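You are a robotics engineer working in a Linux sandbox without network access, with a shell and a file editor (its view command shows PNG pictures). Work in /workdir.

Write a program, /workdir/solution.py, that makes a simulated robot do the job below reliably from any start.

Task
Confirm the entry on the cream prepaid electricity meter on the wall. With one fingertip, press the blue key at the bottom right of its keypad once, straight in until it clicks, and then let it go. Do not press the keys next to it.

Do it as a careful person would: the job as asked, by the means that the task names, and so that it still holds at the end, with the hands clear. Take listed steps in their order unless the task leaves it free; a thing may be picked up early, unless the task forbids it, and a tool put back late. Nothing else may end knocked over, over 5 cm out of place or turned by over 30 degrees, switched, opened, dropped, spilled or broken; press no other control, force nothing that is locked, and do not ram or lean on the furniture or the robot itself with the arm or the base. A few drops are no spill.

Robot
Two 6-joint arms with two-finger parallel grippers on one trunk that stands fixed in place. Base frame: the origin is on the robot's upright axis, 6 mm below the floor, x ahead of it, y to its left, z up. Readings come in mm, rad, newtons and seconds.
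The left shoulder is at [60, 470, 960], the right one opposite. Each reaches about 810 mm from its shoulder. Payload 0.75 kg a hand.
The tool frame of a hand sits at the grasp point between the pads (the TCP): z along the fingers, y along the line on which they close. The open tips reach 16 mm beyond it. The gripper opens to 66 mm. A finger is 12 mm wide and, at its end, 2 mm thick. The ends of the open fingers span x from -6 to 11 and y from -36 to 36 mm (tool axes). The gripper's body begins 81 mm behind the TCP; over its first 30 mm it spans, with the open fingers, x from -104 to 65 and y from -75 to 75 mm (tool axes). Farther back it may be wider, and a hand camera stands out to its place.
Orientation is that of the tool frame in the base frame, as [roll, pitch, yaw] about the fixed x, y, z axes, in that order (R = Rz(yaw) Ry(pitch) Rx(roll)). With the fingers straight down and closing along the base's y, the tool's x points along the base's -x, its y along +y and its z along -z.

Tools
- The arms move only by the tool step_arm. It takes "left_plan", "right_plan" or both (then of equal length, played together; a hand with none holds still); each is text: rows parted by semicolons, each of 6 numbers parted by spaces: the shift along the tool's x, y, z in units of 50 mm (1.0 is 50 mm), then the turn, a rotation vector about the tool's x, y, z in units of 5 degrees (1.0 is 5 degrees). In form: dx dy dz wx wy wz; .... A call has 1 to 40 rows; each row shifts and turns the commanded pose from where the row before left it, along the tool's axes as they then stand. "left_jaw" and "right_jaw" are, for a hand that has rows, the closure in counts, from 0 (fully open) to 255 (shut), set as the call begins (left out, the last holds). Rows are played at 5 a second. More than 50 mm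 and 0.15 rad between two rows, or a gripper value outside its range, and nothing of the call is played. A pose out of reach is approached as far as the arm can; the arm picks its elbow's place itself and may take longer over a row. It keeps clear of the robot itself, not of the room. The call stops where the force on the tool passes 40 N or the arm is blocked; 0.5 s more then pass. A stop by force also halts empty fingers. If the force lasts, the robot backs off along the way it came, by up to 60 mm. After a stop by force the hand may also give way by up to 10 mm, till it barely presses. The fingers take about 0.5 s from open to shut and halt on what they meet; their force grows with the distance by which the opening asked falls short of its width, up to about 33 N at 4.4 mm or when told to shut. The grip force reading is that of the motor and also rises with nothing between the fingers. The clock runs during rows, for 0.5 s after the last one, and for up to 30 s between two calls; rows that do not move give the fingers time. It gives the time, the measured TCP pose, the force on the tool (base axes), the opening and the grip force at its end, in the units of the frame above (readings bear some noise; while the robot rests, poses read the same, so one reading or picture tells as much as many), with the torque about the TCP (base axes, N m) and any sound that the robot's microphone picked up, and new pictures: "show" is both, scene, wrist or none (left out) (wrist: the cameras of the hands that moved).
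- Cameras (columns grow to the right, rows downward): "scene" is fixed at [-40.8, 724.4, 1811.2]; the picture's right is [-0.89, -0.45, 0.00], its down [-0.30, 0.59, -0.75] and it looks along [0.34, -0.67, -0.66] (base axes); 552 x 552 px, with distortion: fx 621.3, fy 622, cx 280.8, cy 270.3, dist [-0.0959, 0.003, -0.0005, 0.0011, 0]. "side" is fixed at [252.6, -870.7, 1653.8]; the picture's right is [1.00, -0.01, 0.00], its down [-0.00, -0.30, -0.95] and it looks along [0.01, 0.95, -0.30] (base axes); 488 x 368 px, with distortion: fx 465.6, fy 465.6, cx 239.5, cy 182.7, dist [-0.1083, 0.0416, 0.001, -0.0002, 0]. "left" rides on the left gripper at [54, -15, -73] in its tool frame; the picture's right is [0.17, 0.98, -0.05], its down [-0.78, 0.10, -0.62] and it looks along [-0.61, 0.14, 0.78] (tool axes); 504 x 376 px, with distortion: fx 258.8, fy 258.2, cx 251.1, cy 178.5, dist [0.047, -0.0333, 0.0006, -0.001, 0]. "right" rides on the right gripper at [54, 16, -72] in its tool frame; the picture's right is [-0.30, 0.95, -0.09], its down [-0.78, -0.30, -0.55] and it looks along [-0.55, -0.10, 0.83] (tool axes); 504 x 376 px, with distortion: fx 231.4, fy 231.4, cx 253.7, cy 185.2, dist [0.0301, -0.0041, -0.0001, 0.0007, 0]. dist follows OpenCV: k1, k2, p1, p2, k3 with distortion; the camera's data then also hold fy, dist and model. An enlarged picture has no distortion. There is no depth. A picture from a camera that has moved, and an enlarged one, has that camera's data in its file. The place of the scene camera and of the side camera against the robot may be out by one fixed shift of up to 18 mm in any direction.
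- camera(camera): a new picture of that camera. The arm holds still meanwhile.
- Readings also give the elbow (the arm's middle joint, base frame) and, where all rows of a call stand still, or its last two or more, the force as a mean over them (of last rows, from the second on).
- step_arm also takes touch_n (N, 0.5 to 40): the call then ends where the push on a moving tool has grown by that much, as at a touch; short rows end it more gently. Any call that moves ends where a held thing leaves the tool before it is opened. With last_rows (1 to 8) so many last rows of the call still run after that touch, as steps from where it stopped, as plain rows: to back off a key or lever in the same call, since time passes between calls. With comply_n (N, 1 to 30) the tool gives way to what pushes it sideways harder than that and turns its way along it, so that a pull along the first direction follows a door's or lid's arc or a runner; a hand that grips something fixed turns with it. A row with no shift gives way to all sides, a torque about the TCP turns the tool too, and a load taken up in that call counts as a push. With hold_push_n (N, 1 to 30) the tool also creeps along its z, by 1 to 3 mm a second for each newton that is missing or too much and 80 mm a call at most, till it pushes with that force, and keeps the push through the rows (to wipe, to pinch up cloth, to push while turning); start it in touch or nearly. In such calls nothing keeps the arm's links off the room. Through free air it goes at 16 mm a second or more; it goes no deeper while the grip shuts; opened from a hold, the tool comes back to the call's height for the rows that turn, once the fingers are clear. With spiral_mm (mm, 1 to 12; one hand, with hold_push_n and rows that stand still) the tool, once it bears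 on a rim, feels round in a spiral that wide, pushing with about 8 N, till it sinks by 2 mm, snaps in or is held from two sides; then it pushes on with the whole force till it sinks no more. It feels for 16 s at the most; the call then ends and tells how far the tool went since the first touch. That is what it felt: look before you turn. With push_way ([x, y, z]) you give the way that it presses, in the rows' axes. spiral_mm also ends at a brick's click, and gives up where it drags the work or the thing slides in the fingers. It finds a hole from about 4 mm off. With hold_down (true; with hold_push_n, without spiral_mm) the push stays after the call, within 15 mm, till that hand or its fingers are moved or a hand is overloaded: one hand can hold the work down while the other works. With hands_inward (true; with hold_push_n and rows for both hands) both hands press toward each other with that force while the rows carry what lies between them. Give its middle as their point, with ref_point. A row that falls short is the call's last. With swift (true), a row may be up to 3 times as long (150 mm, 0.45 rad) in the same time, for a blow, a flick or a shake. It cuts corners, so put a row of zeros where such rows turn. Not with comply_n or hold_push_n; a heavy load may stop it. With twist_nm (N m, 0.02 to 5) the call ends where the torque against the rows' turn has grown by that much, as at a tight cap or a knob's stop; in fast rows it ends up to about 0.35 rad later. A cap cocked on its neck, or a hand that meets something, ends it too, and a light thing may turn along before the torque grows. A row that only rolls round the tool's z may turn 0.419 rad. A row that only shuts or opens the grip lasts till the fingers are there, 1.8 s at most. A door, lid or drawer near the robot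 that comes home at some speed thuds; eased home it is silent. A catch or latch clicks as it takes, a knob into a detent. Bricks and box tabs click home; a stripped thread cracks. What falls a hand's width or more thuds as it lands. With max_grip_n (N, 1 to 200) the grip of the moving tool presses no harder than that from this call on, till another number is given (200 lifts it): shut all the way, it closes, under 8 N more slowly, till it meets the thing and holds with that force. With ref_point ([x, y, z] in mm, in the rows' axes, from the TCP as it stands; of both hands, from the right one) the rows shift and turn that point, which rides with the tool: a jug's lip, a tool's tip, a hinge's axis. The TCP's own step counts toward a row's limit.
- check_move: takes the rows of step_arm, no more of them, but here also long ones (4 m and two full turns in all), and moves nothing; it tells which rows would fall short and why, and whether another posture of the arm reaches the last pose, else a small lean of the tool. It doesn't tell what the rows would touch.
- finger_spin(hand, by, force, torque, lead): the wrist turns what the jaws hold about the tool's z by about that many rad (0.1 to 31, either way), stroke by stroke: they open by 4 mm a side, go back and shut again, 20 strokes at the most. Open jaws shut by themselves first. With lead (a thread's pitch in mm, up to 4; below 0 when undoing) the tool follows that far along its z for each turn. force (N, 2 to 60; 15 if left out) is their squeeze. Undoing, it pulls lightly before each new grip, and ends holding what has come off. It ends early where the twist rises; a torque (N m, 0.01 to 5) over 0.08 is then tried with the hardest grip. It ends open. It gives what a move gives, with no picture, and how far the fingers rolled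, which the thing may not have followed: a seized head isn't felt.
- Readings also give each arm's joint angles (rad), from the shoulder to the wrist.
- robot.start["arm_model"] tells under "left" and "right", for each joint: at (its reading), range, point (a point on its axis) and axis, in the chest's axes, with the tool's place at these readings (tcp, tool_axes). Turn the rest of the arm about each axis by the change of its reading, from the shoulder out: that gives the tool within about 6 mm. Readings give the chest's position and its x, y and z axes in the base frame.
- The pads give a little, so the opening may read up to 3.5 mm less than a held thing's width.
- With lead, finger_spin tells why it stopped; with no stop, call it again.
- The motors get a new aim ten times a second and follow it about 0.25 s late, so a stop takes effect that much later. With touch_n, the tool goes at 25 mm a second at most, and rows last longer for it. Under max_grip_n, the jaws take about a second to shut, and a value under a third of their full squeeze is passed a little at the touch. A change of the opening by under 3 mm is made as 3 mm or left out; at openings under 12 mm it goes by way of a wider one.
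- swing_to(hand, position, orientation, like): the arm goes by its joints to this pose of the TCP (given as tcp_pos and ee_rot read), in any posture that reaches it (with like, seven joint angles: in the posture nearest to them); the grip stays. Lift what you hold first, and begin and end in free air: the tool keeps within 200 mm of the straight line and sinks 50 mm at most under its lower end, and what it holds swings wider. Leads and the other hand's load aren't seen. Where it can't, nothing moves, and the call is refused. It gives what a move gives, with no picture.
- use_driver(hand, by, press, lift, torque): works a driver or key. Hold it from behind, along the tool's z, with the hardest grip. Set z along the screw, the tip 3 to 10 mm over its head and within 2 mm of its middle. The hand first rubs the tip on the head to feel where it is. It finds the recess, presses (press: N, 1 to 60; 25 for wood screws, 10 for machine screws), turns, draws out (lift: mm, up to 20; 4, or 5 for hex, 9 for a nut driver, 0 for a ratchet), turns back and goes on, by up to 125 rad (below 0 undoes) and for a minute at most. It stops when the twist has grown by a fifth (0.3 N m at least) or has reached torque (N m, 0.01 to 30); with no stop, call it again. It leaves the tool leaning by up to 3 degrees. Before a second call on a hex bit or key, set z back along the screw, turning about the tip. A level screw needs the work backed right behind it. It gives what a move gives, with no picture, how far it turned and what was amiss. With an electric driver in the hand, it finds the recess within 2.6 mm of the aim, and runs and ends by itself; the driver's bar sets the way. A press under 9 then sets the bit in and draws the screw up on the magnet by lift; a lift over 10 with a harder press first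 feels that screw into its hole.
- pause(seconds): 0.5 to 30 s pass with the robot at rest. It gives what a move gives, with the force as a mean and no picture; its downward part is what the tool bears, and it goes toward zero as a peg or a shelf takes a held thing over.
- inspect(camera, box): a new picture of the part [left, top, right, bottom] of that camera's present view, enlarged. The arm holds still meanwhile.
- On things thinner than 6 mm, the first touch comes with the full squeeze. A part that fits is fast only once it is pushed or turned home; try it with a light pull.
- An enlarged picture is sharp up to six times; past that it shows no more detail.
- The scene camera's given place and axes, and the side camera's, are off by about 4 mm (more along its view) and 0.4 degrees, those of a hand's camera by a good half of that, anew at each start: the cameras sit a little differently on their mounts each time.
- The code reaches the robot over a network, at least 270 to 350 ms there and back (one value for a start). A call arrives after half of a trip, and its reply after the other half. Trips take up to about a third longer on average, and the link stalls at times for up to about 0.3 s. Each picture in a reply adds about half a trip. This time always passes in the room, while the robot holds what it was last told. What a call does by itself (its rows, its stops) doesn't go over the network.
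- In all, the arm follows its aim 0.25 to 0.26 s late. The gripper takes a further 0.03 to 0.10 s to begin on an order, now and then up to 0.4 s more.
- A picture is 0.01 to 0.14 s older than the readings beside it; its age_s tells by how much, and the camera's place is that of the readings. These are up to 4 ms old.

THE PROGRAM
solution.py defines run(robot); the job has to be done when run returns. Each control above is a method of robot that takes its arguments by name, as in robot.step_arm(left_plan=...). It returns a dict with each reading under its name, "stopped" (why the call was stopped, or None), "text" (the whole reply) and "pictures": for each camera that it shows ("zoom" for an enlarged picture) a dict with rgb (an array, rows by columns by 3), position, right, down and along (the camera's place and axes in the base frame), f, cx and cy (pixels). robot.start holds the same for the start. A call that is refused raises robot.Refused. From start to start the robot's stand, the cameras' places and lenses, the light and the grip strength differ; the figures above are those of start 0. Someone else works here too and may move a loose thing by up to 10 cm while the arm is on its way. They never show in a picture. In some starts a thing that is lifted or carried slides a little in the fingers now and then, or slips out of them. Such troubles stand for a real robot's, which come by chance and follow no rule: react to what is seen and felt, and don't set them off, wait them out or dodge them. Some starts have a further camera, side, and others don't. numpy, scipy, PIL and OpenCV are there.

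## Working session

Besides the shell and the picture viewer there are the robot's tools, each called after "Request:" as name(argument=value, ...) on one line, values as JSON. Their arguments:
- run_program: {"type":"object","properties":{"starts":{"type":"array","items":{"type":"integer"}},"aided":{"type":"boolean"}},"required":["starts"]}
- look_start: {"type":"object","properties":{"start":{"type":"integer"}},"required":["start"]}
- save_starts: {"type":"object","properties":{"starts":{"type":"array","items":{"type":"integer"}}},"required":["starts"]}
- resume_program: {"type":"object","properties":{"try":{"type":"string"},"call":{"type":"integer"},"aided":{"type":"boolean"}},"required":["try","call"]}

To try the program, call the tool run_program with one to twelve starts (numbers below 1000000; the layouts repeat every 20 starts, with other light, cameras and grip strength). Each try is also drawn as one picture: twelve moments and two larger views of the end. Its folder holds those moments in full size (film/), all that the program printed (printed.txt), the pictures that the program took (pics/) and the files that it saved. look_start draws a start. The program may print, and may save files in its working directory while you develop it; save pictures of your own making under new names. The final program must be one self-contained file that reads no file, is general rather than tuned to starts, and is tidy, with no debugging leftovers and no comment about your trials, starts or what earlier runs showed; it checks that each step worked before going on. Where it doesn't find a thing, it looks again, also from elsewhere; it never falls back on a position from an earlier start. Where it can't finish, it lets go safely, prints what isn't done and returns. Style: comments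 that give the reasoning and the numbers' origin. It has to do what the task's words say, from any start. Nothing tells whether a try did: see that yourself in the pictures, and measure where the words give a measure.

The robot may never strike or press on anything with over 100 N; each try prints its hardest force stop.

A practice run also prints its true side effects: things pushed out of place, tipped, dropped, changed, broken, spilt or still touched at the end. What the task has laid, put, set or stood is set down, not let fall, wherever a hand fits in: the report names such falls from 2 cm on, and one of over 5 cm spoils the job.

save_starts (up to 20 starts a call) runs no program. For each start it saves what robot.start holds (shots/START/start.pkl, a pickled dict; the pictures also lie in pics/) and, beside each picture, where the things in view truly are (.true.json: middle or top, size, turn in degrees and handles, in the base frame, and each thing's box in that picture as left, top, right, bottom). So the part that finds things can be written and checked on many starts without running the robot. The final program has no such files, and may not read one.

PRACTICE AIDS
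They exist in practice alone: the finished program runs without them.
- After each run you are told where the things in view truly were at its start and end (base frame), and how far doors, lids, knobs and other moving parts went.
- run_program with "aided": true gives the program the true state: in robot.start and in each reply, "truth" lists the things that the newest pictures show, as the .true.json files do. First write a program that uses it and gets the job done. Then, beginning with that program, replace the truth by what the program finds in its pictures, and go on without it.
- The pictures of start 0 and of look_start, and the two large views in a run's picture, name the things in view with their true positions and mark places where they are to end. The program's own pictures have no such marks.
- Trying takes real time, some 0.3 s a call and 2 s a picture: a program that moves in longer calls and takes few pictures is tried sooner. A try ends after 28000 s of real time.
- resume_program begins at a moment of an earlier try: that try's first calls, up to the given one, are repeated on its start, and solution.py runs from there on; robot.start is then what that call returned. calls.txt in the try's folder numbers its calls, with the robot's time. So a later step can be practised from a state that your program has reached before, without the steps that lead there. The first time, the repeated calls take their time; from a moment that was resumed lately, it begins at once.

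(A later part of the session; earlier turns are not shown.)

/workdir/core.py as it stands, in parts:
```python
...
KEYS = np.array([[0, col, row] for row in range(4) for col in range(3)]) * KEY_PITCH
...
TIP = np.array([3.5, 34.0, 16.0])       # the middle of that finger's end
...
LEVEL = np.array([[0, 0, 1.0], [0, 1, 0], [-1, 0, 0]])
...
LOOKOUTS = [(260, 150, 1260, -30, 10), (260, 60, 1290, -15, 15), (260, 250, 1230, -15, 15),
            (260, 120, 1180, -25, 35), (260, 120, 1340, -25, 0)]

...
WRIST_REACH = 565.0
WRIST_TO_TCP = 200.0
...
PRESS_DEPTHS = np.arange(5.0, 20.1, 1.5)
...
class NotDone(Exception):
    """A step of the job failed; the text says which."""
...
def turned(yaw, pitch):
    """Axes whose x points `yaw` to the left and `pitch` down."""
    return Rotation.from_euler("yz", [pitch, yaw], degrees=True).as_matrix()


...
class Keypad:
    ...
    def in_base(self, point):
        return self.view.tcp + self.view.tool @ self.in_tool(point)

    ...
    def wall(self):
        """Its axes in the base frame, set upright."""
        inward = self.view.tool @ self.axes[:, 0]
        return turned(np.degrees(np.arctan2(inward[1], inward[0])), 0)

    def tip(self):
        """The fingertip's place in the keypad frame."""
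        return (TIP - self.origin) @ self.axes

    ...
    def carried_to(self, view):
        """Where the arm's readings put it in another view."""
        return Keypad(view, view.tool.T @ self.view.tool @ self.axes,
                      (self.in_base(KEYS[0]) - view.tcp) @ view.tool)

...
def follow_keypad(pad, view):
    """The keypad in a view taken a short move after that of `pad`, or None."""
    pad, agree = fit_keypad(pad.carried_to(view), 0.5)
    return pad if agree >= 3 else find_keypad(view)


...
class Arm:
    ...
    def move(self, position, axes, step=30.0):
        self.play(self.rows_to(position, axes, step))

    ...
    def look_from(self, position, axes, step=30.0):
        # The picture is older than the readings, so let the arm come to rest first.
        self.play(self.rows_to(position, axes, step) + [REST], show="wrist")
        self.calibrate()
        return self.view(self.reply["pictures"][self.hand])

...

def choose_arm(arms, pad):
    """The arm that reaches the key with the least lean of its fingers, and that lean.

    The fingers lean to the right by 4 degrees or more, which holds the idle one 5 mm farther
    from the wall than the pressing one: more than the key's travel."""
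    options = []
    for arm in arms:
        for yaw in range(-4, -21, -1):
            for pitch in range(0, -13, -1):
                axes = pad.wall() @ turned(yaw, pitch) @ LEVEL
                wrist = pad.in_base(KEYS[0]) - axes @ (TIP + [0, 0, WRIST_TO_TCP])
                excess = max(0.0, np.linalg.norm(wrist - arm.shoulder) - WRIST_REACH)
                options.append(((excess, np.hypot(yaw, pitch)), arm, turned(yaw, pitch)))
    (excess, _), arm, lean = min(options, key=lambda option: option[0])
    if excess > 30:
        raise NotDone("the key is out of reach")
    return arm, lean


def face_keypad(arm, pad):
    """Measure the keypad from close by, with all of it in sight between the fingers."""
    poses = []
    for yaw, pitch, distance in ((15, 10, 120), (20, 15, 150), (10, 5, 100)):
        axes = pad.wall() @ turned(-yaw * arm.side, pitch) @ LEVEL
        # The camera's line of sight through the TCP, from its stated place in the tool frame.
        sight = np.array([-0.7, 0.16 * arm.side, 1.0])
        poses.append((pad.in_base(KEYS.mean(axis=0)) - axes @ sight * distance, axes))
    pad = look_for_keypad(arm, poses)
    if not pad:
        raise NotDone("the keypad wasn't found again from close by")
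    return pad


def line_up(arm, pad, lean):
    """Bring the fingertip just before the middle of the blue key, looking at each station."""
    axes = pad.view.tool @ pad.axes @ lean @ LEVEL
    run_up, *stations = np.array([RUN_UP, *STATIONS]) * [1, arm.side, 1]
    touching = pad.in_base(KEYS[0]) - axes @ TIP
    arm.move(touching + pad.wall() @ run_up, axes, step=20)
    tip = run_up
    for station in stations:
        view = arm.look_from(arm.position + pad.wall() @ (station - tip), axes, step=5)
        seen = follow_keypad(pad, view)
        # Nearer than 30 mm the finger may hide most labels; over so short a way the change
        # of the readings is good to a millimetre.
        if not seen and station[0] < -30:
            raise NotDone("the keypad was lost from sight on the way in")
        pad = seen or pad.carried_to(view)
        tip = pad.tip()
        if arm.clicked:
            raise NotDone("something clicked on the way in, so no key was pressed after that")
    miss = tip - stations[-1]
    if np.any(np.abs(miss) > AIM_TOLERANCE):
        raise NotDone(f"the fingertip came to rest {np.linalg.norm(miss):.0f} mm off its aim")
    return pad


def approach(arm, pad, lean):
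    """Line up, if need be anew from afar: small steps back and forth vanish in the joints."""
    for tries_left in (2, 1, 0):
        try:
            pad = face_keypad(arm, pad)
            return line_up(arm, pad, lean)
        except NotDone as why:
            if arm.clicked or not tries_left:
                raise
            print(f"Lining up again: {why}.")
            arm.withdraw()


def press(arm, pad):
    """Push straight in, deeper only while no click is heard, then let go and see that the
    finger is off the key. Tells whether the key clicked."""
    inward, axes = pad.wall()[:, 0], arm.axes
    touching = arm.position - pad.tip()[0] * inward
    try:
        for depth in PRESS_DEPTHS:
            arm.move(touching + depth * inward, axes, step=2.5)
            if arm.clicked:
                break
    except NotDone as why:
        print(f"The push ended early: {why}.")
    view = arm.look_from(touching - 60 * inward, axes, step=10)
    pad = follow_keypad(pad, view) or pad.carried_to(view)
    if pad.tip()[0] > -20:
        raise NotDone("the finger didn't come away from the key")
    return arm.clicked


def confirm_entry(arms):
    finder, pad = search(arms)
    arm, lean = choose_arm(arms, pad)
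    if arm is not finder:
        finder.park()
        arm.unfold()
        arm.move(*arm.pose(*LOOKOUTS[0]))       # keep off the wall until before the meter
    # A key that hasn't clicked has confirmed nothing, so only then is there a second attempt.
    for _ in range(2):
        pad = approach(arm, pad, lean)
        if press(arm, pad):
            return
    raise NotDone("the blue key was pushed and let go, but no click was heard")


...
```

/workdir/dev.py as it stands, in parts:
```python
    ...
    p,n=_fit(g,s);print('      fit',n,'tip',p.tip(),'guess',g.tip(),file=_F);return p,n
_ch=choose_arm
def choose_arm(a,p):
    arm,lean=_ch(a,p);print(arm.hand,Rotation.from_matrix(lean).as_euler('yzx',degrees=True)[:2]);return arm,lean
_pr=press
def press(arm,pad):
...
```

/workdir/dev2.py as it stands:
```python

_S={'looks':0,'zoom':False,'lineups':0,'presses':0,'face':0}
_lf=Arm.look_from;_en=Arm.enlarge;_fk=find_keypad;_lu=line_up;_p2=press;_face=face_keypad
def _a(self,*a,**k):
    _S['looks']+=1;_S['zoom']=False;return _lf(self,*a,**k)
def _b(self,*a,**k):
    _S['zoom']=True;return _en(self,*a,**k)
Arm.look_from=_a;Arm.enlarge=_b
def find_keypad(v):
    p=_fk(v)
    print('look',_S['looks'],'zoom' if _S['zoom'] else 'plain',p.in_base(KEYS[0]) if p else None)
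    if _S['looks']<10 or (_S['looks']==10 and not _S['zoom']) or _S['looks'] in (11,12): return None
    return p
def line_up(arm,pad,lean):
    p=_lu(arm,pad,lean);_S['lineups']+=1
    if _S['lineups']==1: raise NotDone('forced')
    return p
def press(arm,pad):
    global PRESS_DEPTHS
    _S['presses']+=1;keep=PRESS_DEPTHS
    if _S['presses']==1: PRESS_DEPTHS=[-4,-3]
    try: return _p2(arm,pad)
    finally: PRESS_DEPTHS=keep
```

Request:
run_program(starts=[125,123,130])

```text
start 125: the program ran to its end; ended at 45 s after 22 calls; force stops 0; side effects: none; picture: runs/008_start125/film.png
truly, at the start (base frame, mm): meter key enter middle [453.0, -27.0, 1233.0], slid to -0.0 (shut 0.0, open 3.0); meter key 0 middle [455.0, 1.0, 1233.0], slid to -0.0 (shut 0.0, open 3.0); meter key 9 middle [453.0, -27.0, 1261.0], slid to -0.0 (shut 0.0, open 3.0); sink light switch middle [474.0, -524.0, 1131.0], turned to 16.0 degrees (shut 0.0, open 16.0); geyser switch middle [456.0, -364.0, 1128.0], turned to 0.0 degrees (shut 0.0, open 16.0); room light switch middle [471.0, -554.0, 1131.0], turned to 16.0 degrees (shut 0.0, open 16.0); store light switch middle [469.0, -584.0, 1131.0], turned to 16.0 degrees (shut 0.0, open 16.0); geyser thermostat dial middle [452.0, -307.0, 1132.0], turned to 60.0 degrees (shut 0.0, open 180.0); 25 unit token slip middle [325.0, -432.0, 730.0], its own corners [[285.0, -386.0, 729.0], [268.0, -454.0, 729.0], [365.0, -477.0, 729.0], [382.0, -409.0, 729.0]], 100% lying open; 50 unit token slip middle [332.0, -342.0, 730.0], its own corners [[280.0, -310.0, 729.0], [284.0, -380.0, 730.0], [384.0, -374.0, 729.0], [380.0, -304.0, 730.0]], 100% lying open; breaker board cover middle [413.0, -359.0, 1355.0], turned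 to 0.0 degrees (shut 0.0, open 110.0); rice dispenser knob middle [689.0, 336.0, 1127.0], turned to 0.0 degrees (shut 0.0, open 180.0); inverter switch middle [278.0, -142.0, 790.0], turned to 0.0 degrees (shut 0.0, open 16.0)
truly, at the end (base frame, mm): meter key enter middle [453.0, -27.0, 1233.0], slid to -0.0 (shut 0.0, open 3.0); meter key 0 middle [455.0, 1.0, 1233.0], slid to -0.0 (shut 0.0, open 3.0); meter key 9 middle [453.0, -27.0, 1261.0], slid to -0.0 (shut 0.0, open 3.0); sink light switch middle [474.0, -524.0, 1131.0], turned to 16.0 degrees (shut 0.0, open 16.0); geyser switch middle [456.0, -364.0, 1128.0], turned to 0.0 degrees (shut 0.0, open 16.0); room light switch middle [471.0, -554.0, 1131.0], turned to 16.0 degrees (shut 0.0, open 16.0); store light switch middle [469.0, -584.0, 1131.0], turned to 16.0 degrees (shut 0.0, open 16.0); geyser thermostat dial middle [452.0, -307.0, 1132.0], turned to 60.0 degrees (shut 0.0, open 180.0); breaker board cover middle [413.0, -359.0, 1355.0], turned to 0.0 degrees (shut 0.0, open 110.0)
truly, parts that move: meter key enter slides from 0 (shut) to 3 (open) mm: -0 at the start, -0 to -0 on the way, -0 at the end; meter key 0 slides from 0 (shut) to 3 (open) mm: -0 at the start, -0 to -0 on the way, -0 at the end; meter key 9 slides from 0 (shut) to 3 (open) mm: -0 at the start, -0 to -0 on the way, -0 at the end; sink light switch turns from 0 (shut) to 16 (open) degrees: 16 at the start, 16 to 16 on the way, 16 at the end; geyser switch turns from 0 (shut) to 16 (open) degrees: 0 at the start, 0 to 0 on the way, 0 at the end; room light switch turns from 0 (shut) to 16 (open) degrees: 16 at the start, 16 to 16 on the way, 16 at the end; store light switch turns from 0 (shut) to 16 (open) degrees: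 16 at the start, 16 to 16 on the way, 16 at the end; geyser thermostat dial turns from 0 (shut) to 180 (open) degrees: 60 at the start, 60 to 60 on the way, 60 at the end
look 1 plain [ 442.6  -35.7 1250.4]
look 1 zoom [ 442.4  -35.3 1250.4]
look 2 plain [ 446.4  -34.  1249.8]
look 2 zoom [ 445.7  -33.8 1250. ]
look 3 plain None
look 3 zoom None
look 4 plain [ 446.9  -28.9 1249.9]
look 4 zoom [ 446.9  -28.7 1250.1]
look 5 plain None
look 6 plain [ 442.8  -22.1 1223.8]
look 6 zoom None
look 7 plain [ 445.7  -19.6 1222.1]
look 7 zoom [ 445.8  -19.5 1222.4]
look 8 plain None
look 8 zoom None
look 9 plain [ 447.9  -27.1 1225. ]
look 9 zoom [ 447.   -27.4 1225.2]
look 10 plain None
Not done, the entry may be unconfirmed: neither hand's camera found the keypad.

start 123: the program ran to its end; ended at 45 s after 22 calls; force stops 0; side effects: none; picture: runs/008_start123/film.png
truly, at the start (base frame, mm): meter key enter middle [452.0, 27.0, 1222.0], slid to -0.0 (shut 0.0, open 3.0); meter key 0 middle [452.0, 55.0, 1222.0], slid to -0.0 (shut 0.0, open 3.0); meter key 9 middle [452.0, 27.0, 1250.0], slid to -0.0 (shut 0.0, open 3.0); sink light switch middle [502.0, -468.0, 1120.0], turned to 16.0 degrees (shut 0.0, open 16.0); room light switch middle [501.0, -498.0, 1120.0], turned to 16.0 degrees (shut 0.0, open 16.0); store light switch middle [500.0, -528.0, 1120.0], turned to 16.0 degrees (shut 0.0, open 16.0); geyser switch middle [474.0, -309.0, 1117.0], turned to 0.0 degrees (shut 0.0, open 16.0); geyser thermostat dial middle [467.0, -252.0, 1122.0], turned to 60.0 degrees (shut 0.0, open 180.0); breaker board cover middle [431.0, -306.0, 1344.0], turned to 0.0 degrees (shut 0.0, open 110.0); rice dispenser knob middle [666.0, 403.0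, 1116.0], turned to 0.0 degrees (shut 0.0, open 180.0); meter key back middle [453.0, 83.0, 1222.0], slid to -0.0 (shut 0.0, open 3.0); meter key 7 middle [453.0, 83.0, 1250.0], slid to -0.0 (shut 0.0, open 3.0); meter key 4 middle [453.0, 83.0, 1278.0], slid to -0.0 (shut 0.0, open 3.0); meter key 1 middle [453.0, 83.0, 1306.0], slid to -0.0 (shut 0.0, open 3.0); meter key 8 middle [452.0, 55.0, 1250.0], slid to -0.0 (shut 0.0, open 3.0); 25 unit token slip middle [348.0, -384.0, 719.0], its own corners [[305.0, -341.0, 719.0], [292.0, -410.0, 719.0], [390.0, -428.0, 719.0], [403.0, -359.0, 719.0]], 100% lying open
truly, at the end (base frame, mm): meter key enter middle [452.0, 27.0, 1222.0], slid to -0.0 (shut 0.0, open 3.0); meter key 0 middle [452.0, 55.0, 1222.0], slid to -0.0 (shut 0.0, open 3.0); meter key 9 middle [452.0, 27.0, 1250.0], slid to -0.0 (shut 0.0, open 3.0); sink light switch middle [502.0, -468.0, 1120.0], turned to 16.0 degrees (shut 0.0, open 16.0); room light switch middle [501.0, -498.0, 1120.0], turned to 16.0 degrees (shut 0.0, open 16.0); store light switch middle [500.0, -528.0, 1120.0], turned to 16.0 degrees (shut 0.0, open 16.0); geyser switch middle [474.0, -309.0, 1117.0], turned to 0.0 degrees (shut 0.0, open 16.0); breaker board cover middle [431.0, -306.0, 1344.0], turned to 0.0 degrees (shut 0.0, open 110.0); geyser thermostat dial middle [467.0, -252.0, 1122.0], turned to 60.0 degrees (shut 0.0, open 180.0); meter key back middle [453.0, 83.0, 1222.0], slid to -0.0 (shut 0.0, open 3.0); meter key 7 middle [453.0, 83.0, 1250.0], slid to -0.0 (shut 0.0, open 3.0); meter key 4 middle [453.0, 83.0, 1278.0], slid to -0.0 (shut 0.0, open 3.0)
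truly, parts that move: meter key enter slides from 0 (shut) to 3 (open) mm: -0 at the start, -0 to -0 on the way, -0 at the end; meter key 0 slides from 0 (shut) to 3 (open) mm: -0 at the start, -0 to -0 on the way, -0 at the end; meter key 9 slides from 0 (shut) to 3 (open) mm: -0 at the start, -0 to -0 on the way, -0 at the end; sink light switch turns from 0 (shut) to 16 (open) degrees: 16 at the start, 16 to 16 on the way, 16 at the end; room light switch turns from 0 (shut) to 16 (open) degrees: 16 at the start, 16 to 16 on the way, 16 at the end; store light switch turns from 0 (shut) to 16 (open) degrees: 16 at the start, 16 to 16 on the way, 16 at the end; geyser switch turns from 0 (shut) to 16 (open) degrees: 0 at the start, 0 to 0 on the way, 0 at the end; geyser thermostat dial turns from 0 (shut) to 180 (open) degrees: 60 at the start, 60 to 60 on the way, 60 at the end
look 1 plain [ 466.    40.9 1234.2]
look 1 zoom [ 466.8   40.8 1234.5]
look 2 plain [ 459.8   44.9 1233.6]
look 2 zoom [ 460.2   45.2 1233.6]
look 3 plain None
look 3 zoom None
look 4 plain [ 459.9   32.2 1230. ]
look 4 zoom [ 459.9   32.6 1230.2]
look 5 plain None
look 6 plain None
look 6 zoom None
look 7 plain [ 445.5   32.4 1219.2]
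look 7 zoom [ 445.3   32.4 1219.5]
look 8 plain None
look 8 zoom [ 441.9   33.8 1215.3]
look 9 plain [ 442.5   34.7 1220.6]
look 9 zoom [ 441.9   34.6 1220.7]
look 10 plain None
Not done, the entry may be unconfirmed: neither hand's camera found the keypad.

start 130: the program ran to its end; ended at 47 s after 22 calls; force stops 0; side effects: none; picture: runs/008_start130/film.png
truly, at the start (base frame, mm): meter key enter middle [543.0, 11.0, 1224.0], slid to -0.0 (shut 0.0, open 3.0); meter key 0 middle [545.0, 38.0, 1224.0], slid to -0.0 (shut 0.0, open 3.0); meter key 9 middle [543.0, 11.0, 1252.0], slid to -0.0 (shut 0.0, open 3.0); sink light switch middle [559.0, -487.0, 1122.0], turned to 16.0 degrees (shut 0.0, open 16.0); room light switch middle [557.0, -517.0, 1122.0], turned to 16.0 degrees (shut 0.0, open 16.0); store light switch middle [554.0, -547.0, 1122.0], turned to 16.0 degrees (shut 0.0, open 16.0); geyser switch middle [543.0, -327.0, 1119.0], turned to 0.0 degrees (shut 0.0, open 16.0); breaker board cover middle [499.0, -321.0, 1346.0], turned to 0.0 degrees (shut 0.0, open 110.0); geyser thermostat dial middle [539.0, -269.0, 1124.0], turned to 60.0 degrees (shut 0.0, open 180.0)
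truly, at the end (base frame, mm): meter key enter middle [543.0, 11.0, 1224.0], slid to -0.0 (shut 0.0, open 3.0); meter key 0 middle [545.0, 38.0, 1224.0], slid to -0.0 (shut 0.0, open 3.0); meter key 9 middle [543.0, 11.0, 1252.0], slid to -0.0 (shut 0.0, open 3.0); sink light switch middle [559.0, -487.0, 1122.0], turned to 16.0 degrees (shut 0.0, open 16.0); room light switch middle [557.0, -517.0, 1122.0], turned to 16.0 degrees (shut 0.0, open 16.0); store light switch middle [554.0, -547.0, 1122.0], turned to 16.0 degrees (shut 0.0, open 16.0); geyser switch middle [543.0, -327.0, 1119.0], turned to 0.0 degrees (shut 0.0, open 16.0); breaker board cover middle [499.0, -321.0, 1346.0], turned to 0.0 degrees (shut 0.0, open 110.0); geyser thermostat dial middle [539.0, -269.0, 1124.0], turned to 60.0 degrees (shut 0.0, open 180.0)
truly, parts that move: meter key enter slides from 0 (shut) to 3 (open) mm: -0 at the start, -0 to -0 on the way, -0 at the end; meter key 0 slides from 0 (shut) to 3 (open) mm: -0 at the start, -0 to -0 on the way, -0 at the end; meter key 9 slides from 0 (shut) to 3 (open) mm: -0 at the start, -0 to -0 on the way, -0 at the end; sink light switch turns from 0 (shut) to 16 (open) degrees: 16 at the start, 16 to 16 on the way, 16 at the end; room light switch turns from 0 (shut) to 16 (open) degrees: 16 at the start, 16 to 16 on the way, 16 at the end; store light switch turns from 0 (shut) to 16 (open) degrees: 16 at the start, 16 to 16 on the way, 16 at the end; geyser switch turns from 0 (shut) to 16 (open) degrees: 0 at the start, 0 to 0 on the way, 0 at the end; breaker board cover turns from 0 (shut) to 110 (open) degrees: 0 at the start, 0 to 0 on the way, 0 at the end
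look 1 plain [ 548.4   16.3 1228.5]
look 1 zoom [ 548.7   17.2 1228.2]
look 2 plain [ 548.1   18.9 1228.2]
look 2 zoom [ 545.9   19.2 1228.5]
look 3 plain [ 548.4   15.4 1222.8]
look 3 zoom [ 548.4   15.5 1223.1]
look 4 plain [ 544.1   10.2 1226.4]
look 4 zoom [ 544.4   10.2 1226.8]
look 5 plain None
look 6 plain [ 564.8  -17.1 1210.5]
look 6 zoom [ 564.1  -17.5 1210.8]
look 7 plain [ 555.3  -17.7 1208.9]
look 7 zoom [ 554.6  -17.2 1209.4]
look 8 plain [ 566.3  -18.7 1209.3]
look 8 zoom [ 569.2  -16.7 1209.9]
look 9 plain [ 560.1  -13.6 1207.5]
look 9 zoom [ 559.3  -13.9 1208. ]
look 10 plain None
Not done, the entry may be unconfirmed: neither hand's camera found the keypad.
```

```bash
cd /workdir && sed -i 's/(260, 120, 1340, -25, 0)\]/(260, 100, 1230, -25, 5)]/' core.py && grep -n -A1 '^LOOKOUTS' core.py && cat core.py dev.py dev2.py > solution.py && python -c "import solution"
```

```text
35:LOOKOUTS = [(260, 150, 1260, -30, 10), (260, 60, 1290, -15, 15), (260, 250, 1230, -15, 15),
36-            (260, 120, 1180, -25, 35), (260, 100, 1230, -25, 5)]
```

Request:
run_program(starts=[125,130])

```text
start 125: the program ran to its end; ended at 103 s after 52 calls; force stops 0; side effects: none; picture: runs/009_start125/film.png
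truly, at the start (base frame, mm): meter key enter middle [453.0, -27.0, 1233.0], slid to -0.0 (shut 0.0, open 3.0); meter key 0 middle [455.0, 1.0, 1233.0], slid to -0.0 (shut 0.0, open 3.0); meter key 9 middle [453.0, -27.0, 1261.0], slid to -0.0 (shut 0.0, open 3.0); sink light switch middle [474.0, -524.0, 1131.0], turned to 16.0 degrees (shut 0.0, open 16.0); geyser switch middle [456.0, -364.0, 1128.0], turned to 0.0 degrees (shut 0.0, open 16.0); room light switch middle [471.0, -554.0, 1131.0], turned to 16.0 degrees (shut 0.0, open 16.0); store light switch middle [469.0, -584.0, 1131.0], turned to 16.0 degrees (shut 0.0, open 16.0); geyser thermostat dial middle [452.0, -307.0, 1132.0], turned to 60.0 degrees (shut 0.0, open 180.0); 25 unit token slip middle [325.0, -432.0, 730.0], its own corners [[285.0, -386.0, 729.0], [268.0, -454.0, 729.0], [365.0, -477.0, 729.0], [382.0, -409.0, 729.0]], 100% lying open; 50 unit token slip middle [332.0, -342.0, 730.0], its own corners [[280.0, -310.0, 729.0], [284.0, -380.0, 730.0], [384.0, -374.0, 729.0], [380.0, -304.0, 730.0]], 100% lying open; breaker board cover middle [413.0, -359.0, 1355.0], turned to 0.0 degrees (shut 0.0, open 110.0); rice dispenser knob middle [689.0, 336.0, 1127.0], turned to 0.0 degrees (shut 0.0, open 180.0); inverter switch middle [278.0, -142.0, 790.0], turned to 0.0 degrees (shut 0.0, open 16.0)
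truly, at the end (base frame, mm): meter key enter middle [453.0, -27.0, 1233.0], slid to -0.0 (shut 0.0, open 3.0); meter key 0 middle [455.0, 1.0, 1233.0], slid to -0.0 (shut 0.0, open 3.0); meter key 9 middle [453.0, -27.0, 1261.0], slid to -0.0 (shut 0.0, open 3.0); meter supply lever middle [443.0, -68.0, 1258.0], turned to 50.0 degrees (shut 0.0, open 50.0); meter key 8 middle [455.0, 1.0, 1261.0], slid to -0.0 (shut 0.0, open 3.0); meter key 6 middle [453.0, -27.0, 1289.0], slid to -0.0 (shut 0.0, open 3.0); meter key 5 middle [455.0, 1.0, 1289.0], slid to -0.0 (shut 0.0, open 3.0); meter key back middle [457.0, 29.0, 1233.0], slid to -0.0 (shut 0.0, open 3.0); meter key 7 middle [457.0, 29.0, 1261.0], slid to -0.0 (shut 0.0, open 3.0); meter key 3 middle [453.0, -27.0, 1317.0], slid to -0.0 (shut 0.0, open 3.0); meter key 4 middle [457.0, 29.0, 1289.0], slid to -0.0 (shut 0.0, open 3.0); meter key 2 middle [455.0, 1.0, 1317.0], slid to -0.0 (shut 0.0, open 3.0); meter key 1 middle [457.0, 29.0, 1317.0], slid to -0.0 (shut 0.0, open 3.0); geyser thermostat dial middle [452.0, -307.0, 1132.0], turned to 60.0 degrees (shut 0.0, open 180.0); breaker board cover middle [413.0, -359.0, 1355.0], turned to 0.0 degrees (shut 0.0, open 110.0); geyser switch middle [456.0, -364.0, 1128.0], turned to 0.0 degrees (shut 0.0, open 16.0)
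truly, parts that move: meter key enter slides from 0 (shut) to 3 (open) mm: -0 at the start, -0 to 3 on the way, -0 at the end; meter key 0 slides from 0 (shut) to 3 (open) mm: -0 at the start, -0 to -0 on the way, -0 at the end; meter key 9 slides from 0 (shut) to 3 (open) mm: -0 at the start, -0 to -0 on the way, -0 at the end; sink light switch turns from 0 (shut) to 16 (open) degrees: 16 at the start, 16 to 16 on the way, 16 at the end; geyser switch turns from 0 (shut) to 16 (open) degrees: 0 at the start, 0 to 0 on the way, 0 at the end; room light switch turns from 0 (shut) to 16 (open) degrees: 16 at the start, 16 to 16 on the way, 16 at the end; store light switch turns from 0 (shut) to 16 (open) degrees: 16 at the start, 16 to 16 on the way, 16 at the end; geyser thermostat dial turns from 0 (shut) to 180 (open) degrees: 60 at the start, 60 to 60 on the way, 60 at the end
look 1 plain [ 442.7  -35.6 1250.3]
look 1 zoom [ 442.4  -35.2 1250.3]
look 2 plain [ 446.   -34.1 1250. ]
look 2 zoom [ 445.9  -33.8 1249.9]
look 3 plain None
look 3 zoom None
look 4 plain [ 447.2  -29.  1250. ]
look 4 zoom [ 446.9  -28.5 1250. ]
look 5 plain [ 440.3  -37.9 1248.2]
look 5 zoom [ 439.6  -37.2 1248. ]
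look 6 plain [ 443.3  -22.3 1222.9]
look 6 zoom [ 443.2  -22.2 1223.3]
look 7 plain [ 445.6  -19.7 1222.7]
look 7 zoom [ 445.4  -19.4 1222.6]
look 8 plain None
look 8 zoom [ 443.4  -22.1 1225. ]
look 9 plain [ 446.7  -27.4 1224.5]
look 9 zoom [ 447.5  -27.2 1225.3]
look 10 plain [ 447.3  -25.4 1217.8]
look 10 zoom [ 447.2  -25.3 1218.1]
right [ 0. -4.]
look 11 plain [ 452.1  -27.  1220.1]
look 11 zoom [ 451.2  -27.  1220.1]
look 12 plain [ 449.9  -27.3 1218.5]
look 12 zoom [ 450.4  -27.2 1219.1]
look 13 plain [ 453.6  -27.3 1221. ]
Lining up again: forced.
look 18 plain [ 452.3  -27.5 1220.5]
look 22 plain None
tip [-5.9  0.9  0.5] idle [-11.4 -66.9   1.9] mount 13 [-1.2 -0.7 -1.1] [0.7 0.6 1.2]
maxF 22 []
look 24 plain [ 451.   -27.2 1220.3]
look 28 plain None
tip [-6.7 -0.3  0.9] idle [-12.7 -68.    1.9] mount 15 [-1.2 -0.7 -1. ] [0.8 0.6 1.2]
maxF 24 ['click']
Done: the blue key was pressed until it clicked, and let go.

start 130: the program ran to its end; ended at 115 s after 54 calls; force stops 0; side effects: none; picture: runs/009_start130/film.png
truly, at the start (base frame, mm): meter key enter middle [543.0, 11.0, 1224.0], slid to -0.0 (shut 0.0, open 3.0); meter key 0 middle [545.0, 38.0, 1224.0], slid to -0.0 (shut 0.0, open 3.0); meter key 9 middle [543.0, 11.0, 1252.0], slid to -0.0 (shut 0.0, open 3.0); sink light switch middle [559.0, -487.0, 1122.0], turned to 16.0 degrees (shut 0.0, open 16.0); room light switch middle [557.0, -517.0, 1122.0], turned to 16.0 degrees (shut 0.0, open 16.0); store light switch middle [554.0, -547.0, 1122.0], turned to 16.0 degrees (shut 0.0, open 16.0); geyser switch middle [543.0, -327.0, 1119.0], turned to 0.0 degrees (shut 0.0, open 16.0); breaker board cover middle [499.0, -321.0, 1346.0], turned to 0.0 degrees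 (shut 0.0, open 110.0); geyser thermostat dial middle [539.0, -269.0, 1124.0], turned to 60.0 degrees (shut 0.0, open 180.0)
truly, at the end (base frame, mm): meter key enter middle [543.0, 11.0, 1224.0], slid to -0.0 (shut 0.0, open 3.0); meter key 0 middle [545.0, 38.0, 1224.0], slid to -0.0 (shut 0.0, open 3.0); meter key 9 middle [543.0, 11.0, 1252.0], slid to -0.0 (shut 0.0, open 3.0); meter supply lever middle [533.0, -31.0, 1249.0], turned to 50.0 degrees (shut 0.0, open 50.0); meter key 6 middle [543.0, 11.0, 1280.0], slid to -0.0 (shut 0.0, open 3.0); meter key 8 middle [545.0, 38.0, 1252.0], slid to -0.0 (shut 0.0, open 3.0); meter key 5 middle [545.0, 38.0, 1280.0], slid to -0.0 (shut 0.0, open 3.0); meter key 3 middle [543.0, 11.0, 1308.0], slid to -0.0 (shut 0.0, open 3.0); meter key back middle [548.0, 66.0, 1224.0], slid to -0.0 (shut 0.0, open 3.0); meter key 7 middle [548.0, 66.0, 1252.0], slid to -0.0 (shut 0.0, open 3.0); meter key 2 middle [545.0, 38.0, 1308.0], slid to -0.0 (shut 0.0, open 3.0); meter key 4 middle [548.0, 66.0, 1280.0], slid to -0.0 (shut 0.0, open 3.0); meter key 1 middle [548.0, 66.0, 1308.0], slid to -0.0 (shut 0.0, open 3.0); sink light switch middle [559.0, -487.0, 1122.0], turned to 16.0 degrees (shut 0.0, open 16.0); room light switch middle [557.0, -517.0, 1122.0], turned to 16.0 degrees (shut 0.0, open 16.0); store light switch middle [554.0, -547.0, 1122.0], turned to 16.0 degrees (shut 0.0, open 16.0)
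truly, parts that move: meter key enter slides from 0 (shut) to 3 (open) mm: -0 at the start, -0 to 3 on the way, -0 at the end; meter key 0 slides from 0 (shut) to 3 (open) mm: -0 at the start, -0 to -0 on the way, -0 at the end; meter key 9 slides from 0 (shut) to 3 (open) mm: -0 at the start, -0 to -0 on the way, -0 at the end; sink light switch turns from 0 (shut) to 16 (open) degrees: 16 at the start, 16 to 16 on the way, 16 at the end; room light switch turns from 0 (shut) to 16 (open) degrees: 16 at the start, 16 to 16 on the way, 16 at the end; store light switch turns from 0 (shut) to 16 (open) degrees: 16 at the start, 16 to 16 on the way, 16 at the end; geyser switch turns from 0 (shut) to 16 (open) degrees: 0 at the start, 0 to 0 on the way, 0 at the end; breaker board cover turns from 0 (shut) to 110 (open) degrees: 0 at the start, 0 to 0 on the way, 0 at the end
look 1 plain [ 548.3   16.7 1228.2]
look 1 zoom [ 548.3   17.1 1228.2]
look 2 plain [ 547.6   18.7 1228.5]
look 2 zoom [ 547.1   18.9 1228.6]
look 3 plain [ 548.2   15.2 1223.1]
look 3 zoom [ 547.9   15.7 1223.1]
look 4 plain [ 545.9    9.4 1226.7]
look 4 zoom [ 544.5   10.1 1226.7]
look 5 plain [ 547.7   16.2 1231.9]
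look 5 zoom [ 546.9   16.7 1232. ]
look 6 plain [ 564.8  -17.3 1210.3]
look 6 zoom [ 564.6  -17.3 1210.5]
look 7 plain [ 554.8  -17.6 1208.6]
look 7 zoom [ 554.2  -17.4 1209.2]
look 8 plain [ 565.3  -19.6 1209. ]
look 8 zoom None
look 9 plain [ 558.   -14.4 1207.1]
look 9 zoom [ 559.3  -13.7 1207.9]
look 10 plain [ 563.2  -19.7 1218.9]
look 10 zoom [ 562.9  -19.6 1219.3]
left [-10. -18.]
look 11 plain [ 543.8   12.5 1226.6]
look 11 zoom [ 543.9   12.8 1226.7]
look 12 plain [ 544.4   11.7 1225.5]
look 12 zoom [ 543.9   11.9 1225.6]
look 13 plain [ 543.4   12.6 1227.2]
Lining up again: forced.
look 18 plain [ 544.1   12.7 1226.7]
tip [-6.5  0.3 -0.5] idle [-28.4 -64.   -1.9] mount 15 [ 5.4  1.5 -3.9] [0.4 0.6 1.5]
maxF 24 []
look 24 plain [ 543.7   13.1 1226.6]
tip [-6.6 -0.4  0.4] idle [-28.4 -64.8  -0.5] mount 21 [ 5.4  1.6 -4. ] [0.4 0.7 1.5]
maxF 35 ['click']
Done: the blue key was pressed until it clicked, and let go.
```

```bash
cd /workdir && python - <<'EOF'
s=open('core.py').read()
old=s[s.index("def choose_arm(arms, pad):"):s.index("def face_keypad")]
new='''def least_lean(arm, pad):
    """The least lean of the fingers with which this arm reaches the key, as (what the reach
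    still lacks, the lean's angle, its yaw, its pitch); the smaller of two is the better.

    The fingers lean to the right by 4 degrees or more, which holds the idle one 5 mm farther
    from the wall than the pressing one: more than the key's travel."""
    options = []
    for yaw in range(-4, -21, -1):
        for pitch in range(0, -13, -1):
            axes = pad.wall() @ turned(yaw, pitch) @ LEVEL
            wrist = pad.in_base(KEYS[0]) - axes @ (TIP + [0, 0, WRIST_TO_TCP])
            lacking = max(0.0, np.linalg.norm(wrist - arm.shoulder) - WRIST_REACH)
            options.append((lacking, np.hypot(yaw, pitch), yaw, pitch))
    return min(options)


'''
s=s.replace(old,new)
s=s.replace('''def line_up(arm, pad, lean):
    """Bring the fingertip just before the middle of the blue key, looking at each station."""
    axes = pad.view.tool @ pad.axes @ lean @ LEVEL
''','''def line_up(arm, pad):
    """Bring the fingertip just before the middle of the blue key, looking at each station."""
    lacking, _, yaw, pitch = least_lean(arm, pad)
    if lacking > 30:                            # the arm would be all but straight
        raise NotDone("the key is out of reach")
    axes = pad.view.tool @ pad.axes @ turned(yaw, pitch) @ LEVEL
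''')
s=s.replace("def approach(arm, pad, lean):","def approach(arm, pad):").replace("return line_up(arm, pad, lean)","return line_up(arm, pad)").replace("pad = approach(arm, pad, lean)","pad = approach(arm, pad)")
s=s.replace("    arm, lean = choose_arm(arms, pad)\n","    arm = min(arms, key=lambda candidate: least_lean(candidate, pad))\n")
old=s[s.index("def press(arm, pad):"):s.index("def confirm_entry")]
new='''def let_go(arm, pad, position, axes):
    """Draw back to this pose and see that the finger is off the key."""
    for _ in range(3):
        try:
            view = arm.look_from(position, axes, step=10)
            if (follow_keypad(pad, view) or pad.carried_to(view)).tip()[0] < -20:
                return
        except NotDone as why:
            print(f"Drawing back again: {why}.")
    raise NotDone("the finger didn't come away from the key")


def press(arm, pad):
    """Push straight in, deeper only while no click is heard, then let go at once."""
    inward, axes = pad.wall()[:, 0], arm.axes
    touching = arm.position - pad.tip()[0] * inward
    try:
        for depth in PRESS_DEPTHS:
            arm.move(touching + depth * inward, axes, step=2.5)
            if arm.clicked:
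                break
    except NotDone as why:
        print(f"The push ended early: {why}.")
    let_go(arm, pad, touching - 60 * inward, axes)


'''
s=s.replace(old,new)
s=s.replace('''        if press(arm, pad):
            return
''','''        press(arm, pad)
        if arm.clicked:
            return
''')
open('core.py','w').write(s)
d=open('dev.py').read()
a=d.index("_ch=choose_arm");b=d.index("_pr=press")
d=d[:a]+'''_ch=least_lean
def least_lean(a,p):
    r=_ch(a,p);print(a.hand,round(r[0]),r[2:],end=' ');return r
'''+d[b:]
open('dev.py','w').write(d)
EOF
cat core.py dev.py > solution.py && python -c "import solution" && python -m pyflakes core.py 2>/dev/null; awk 'length>100' core.py
```

```text
(no output)
```

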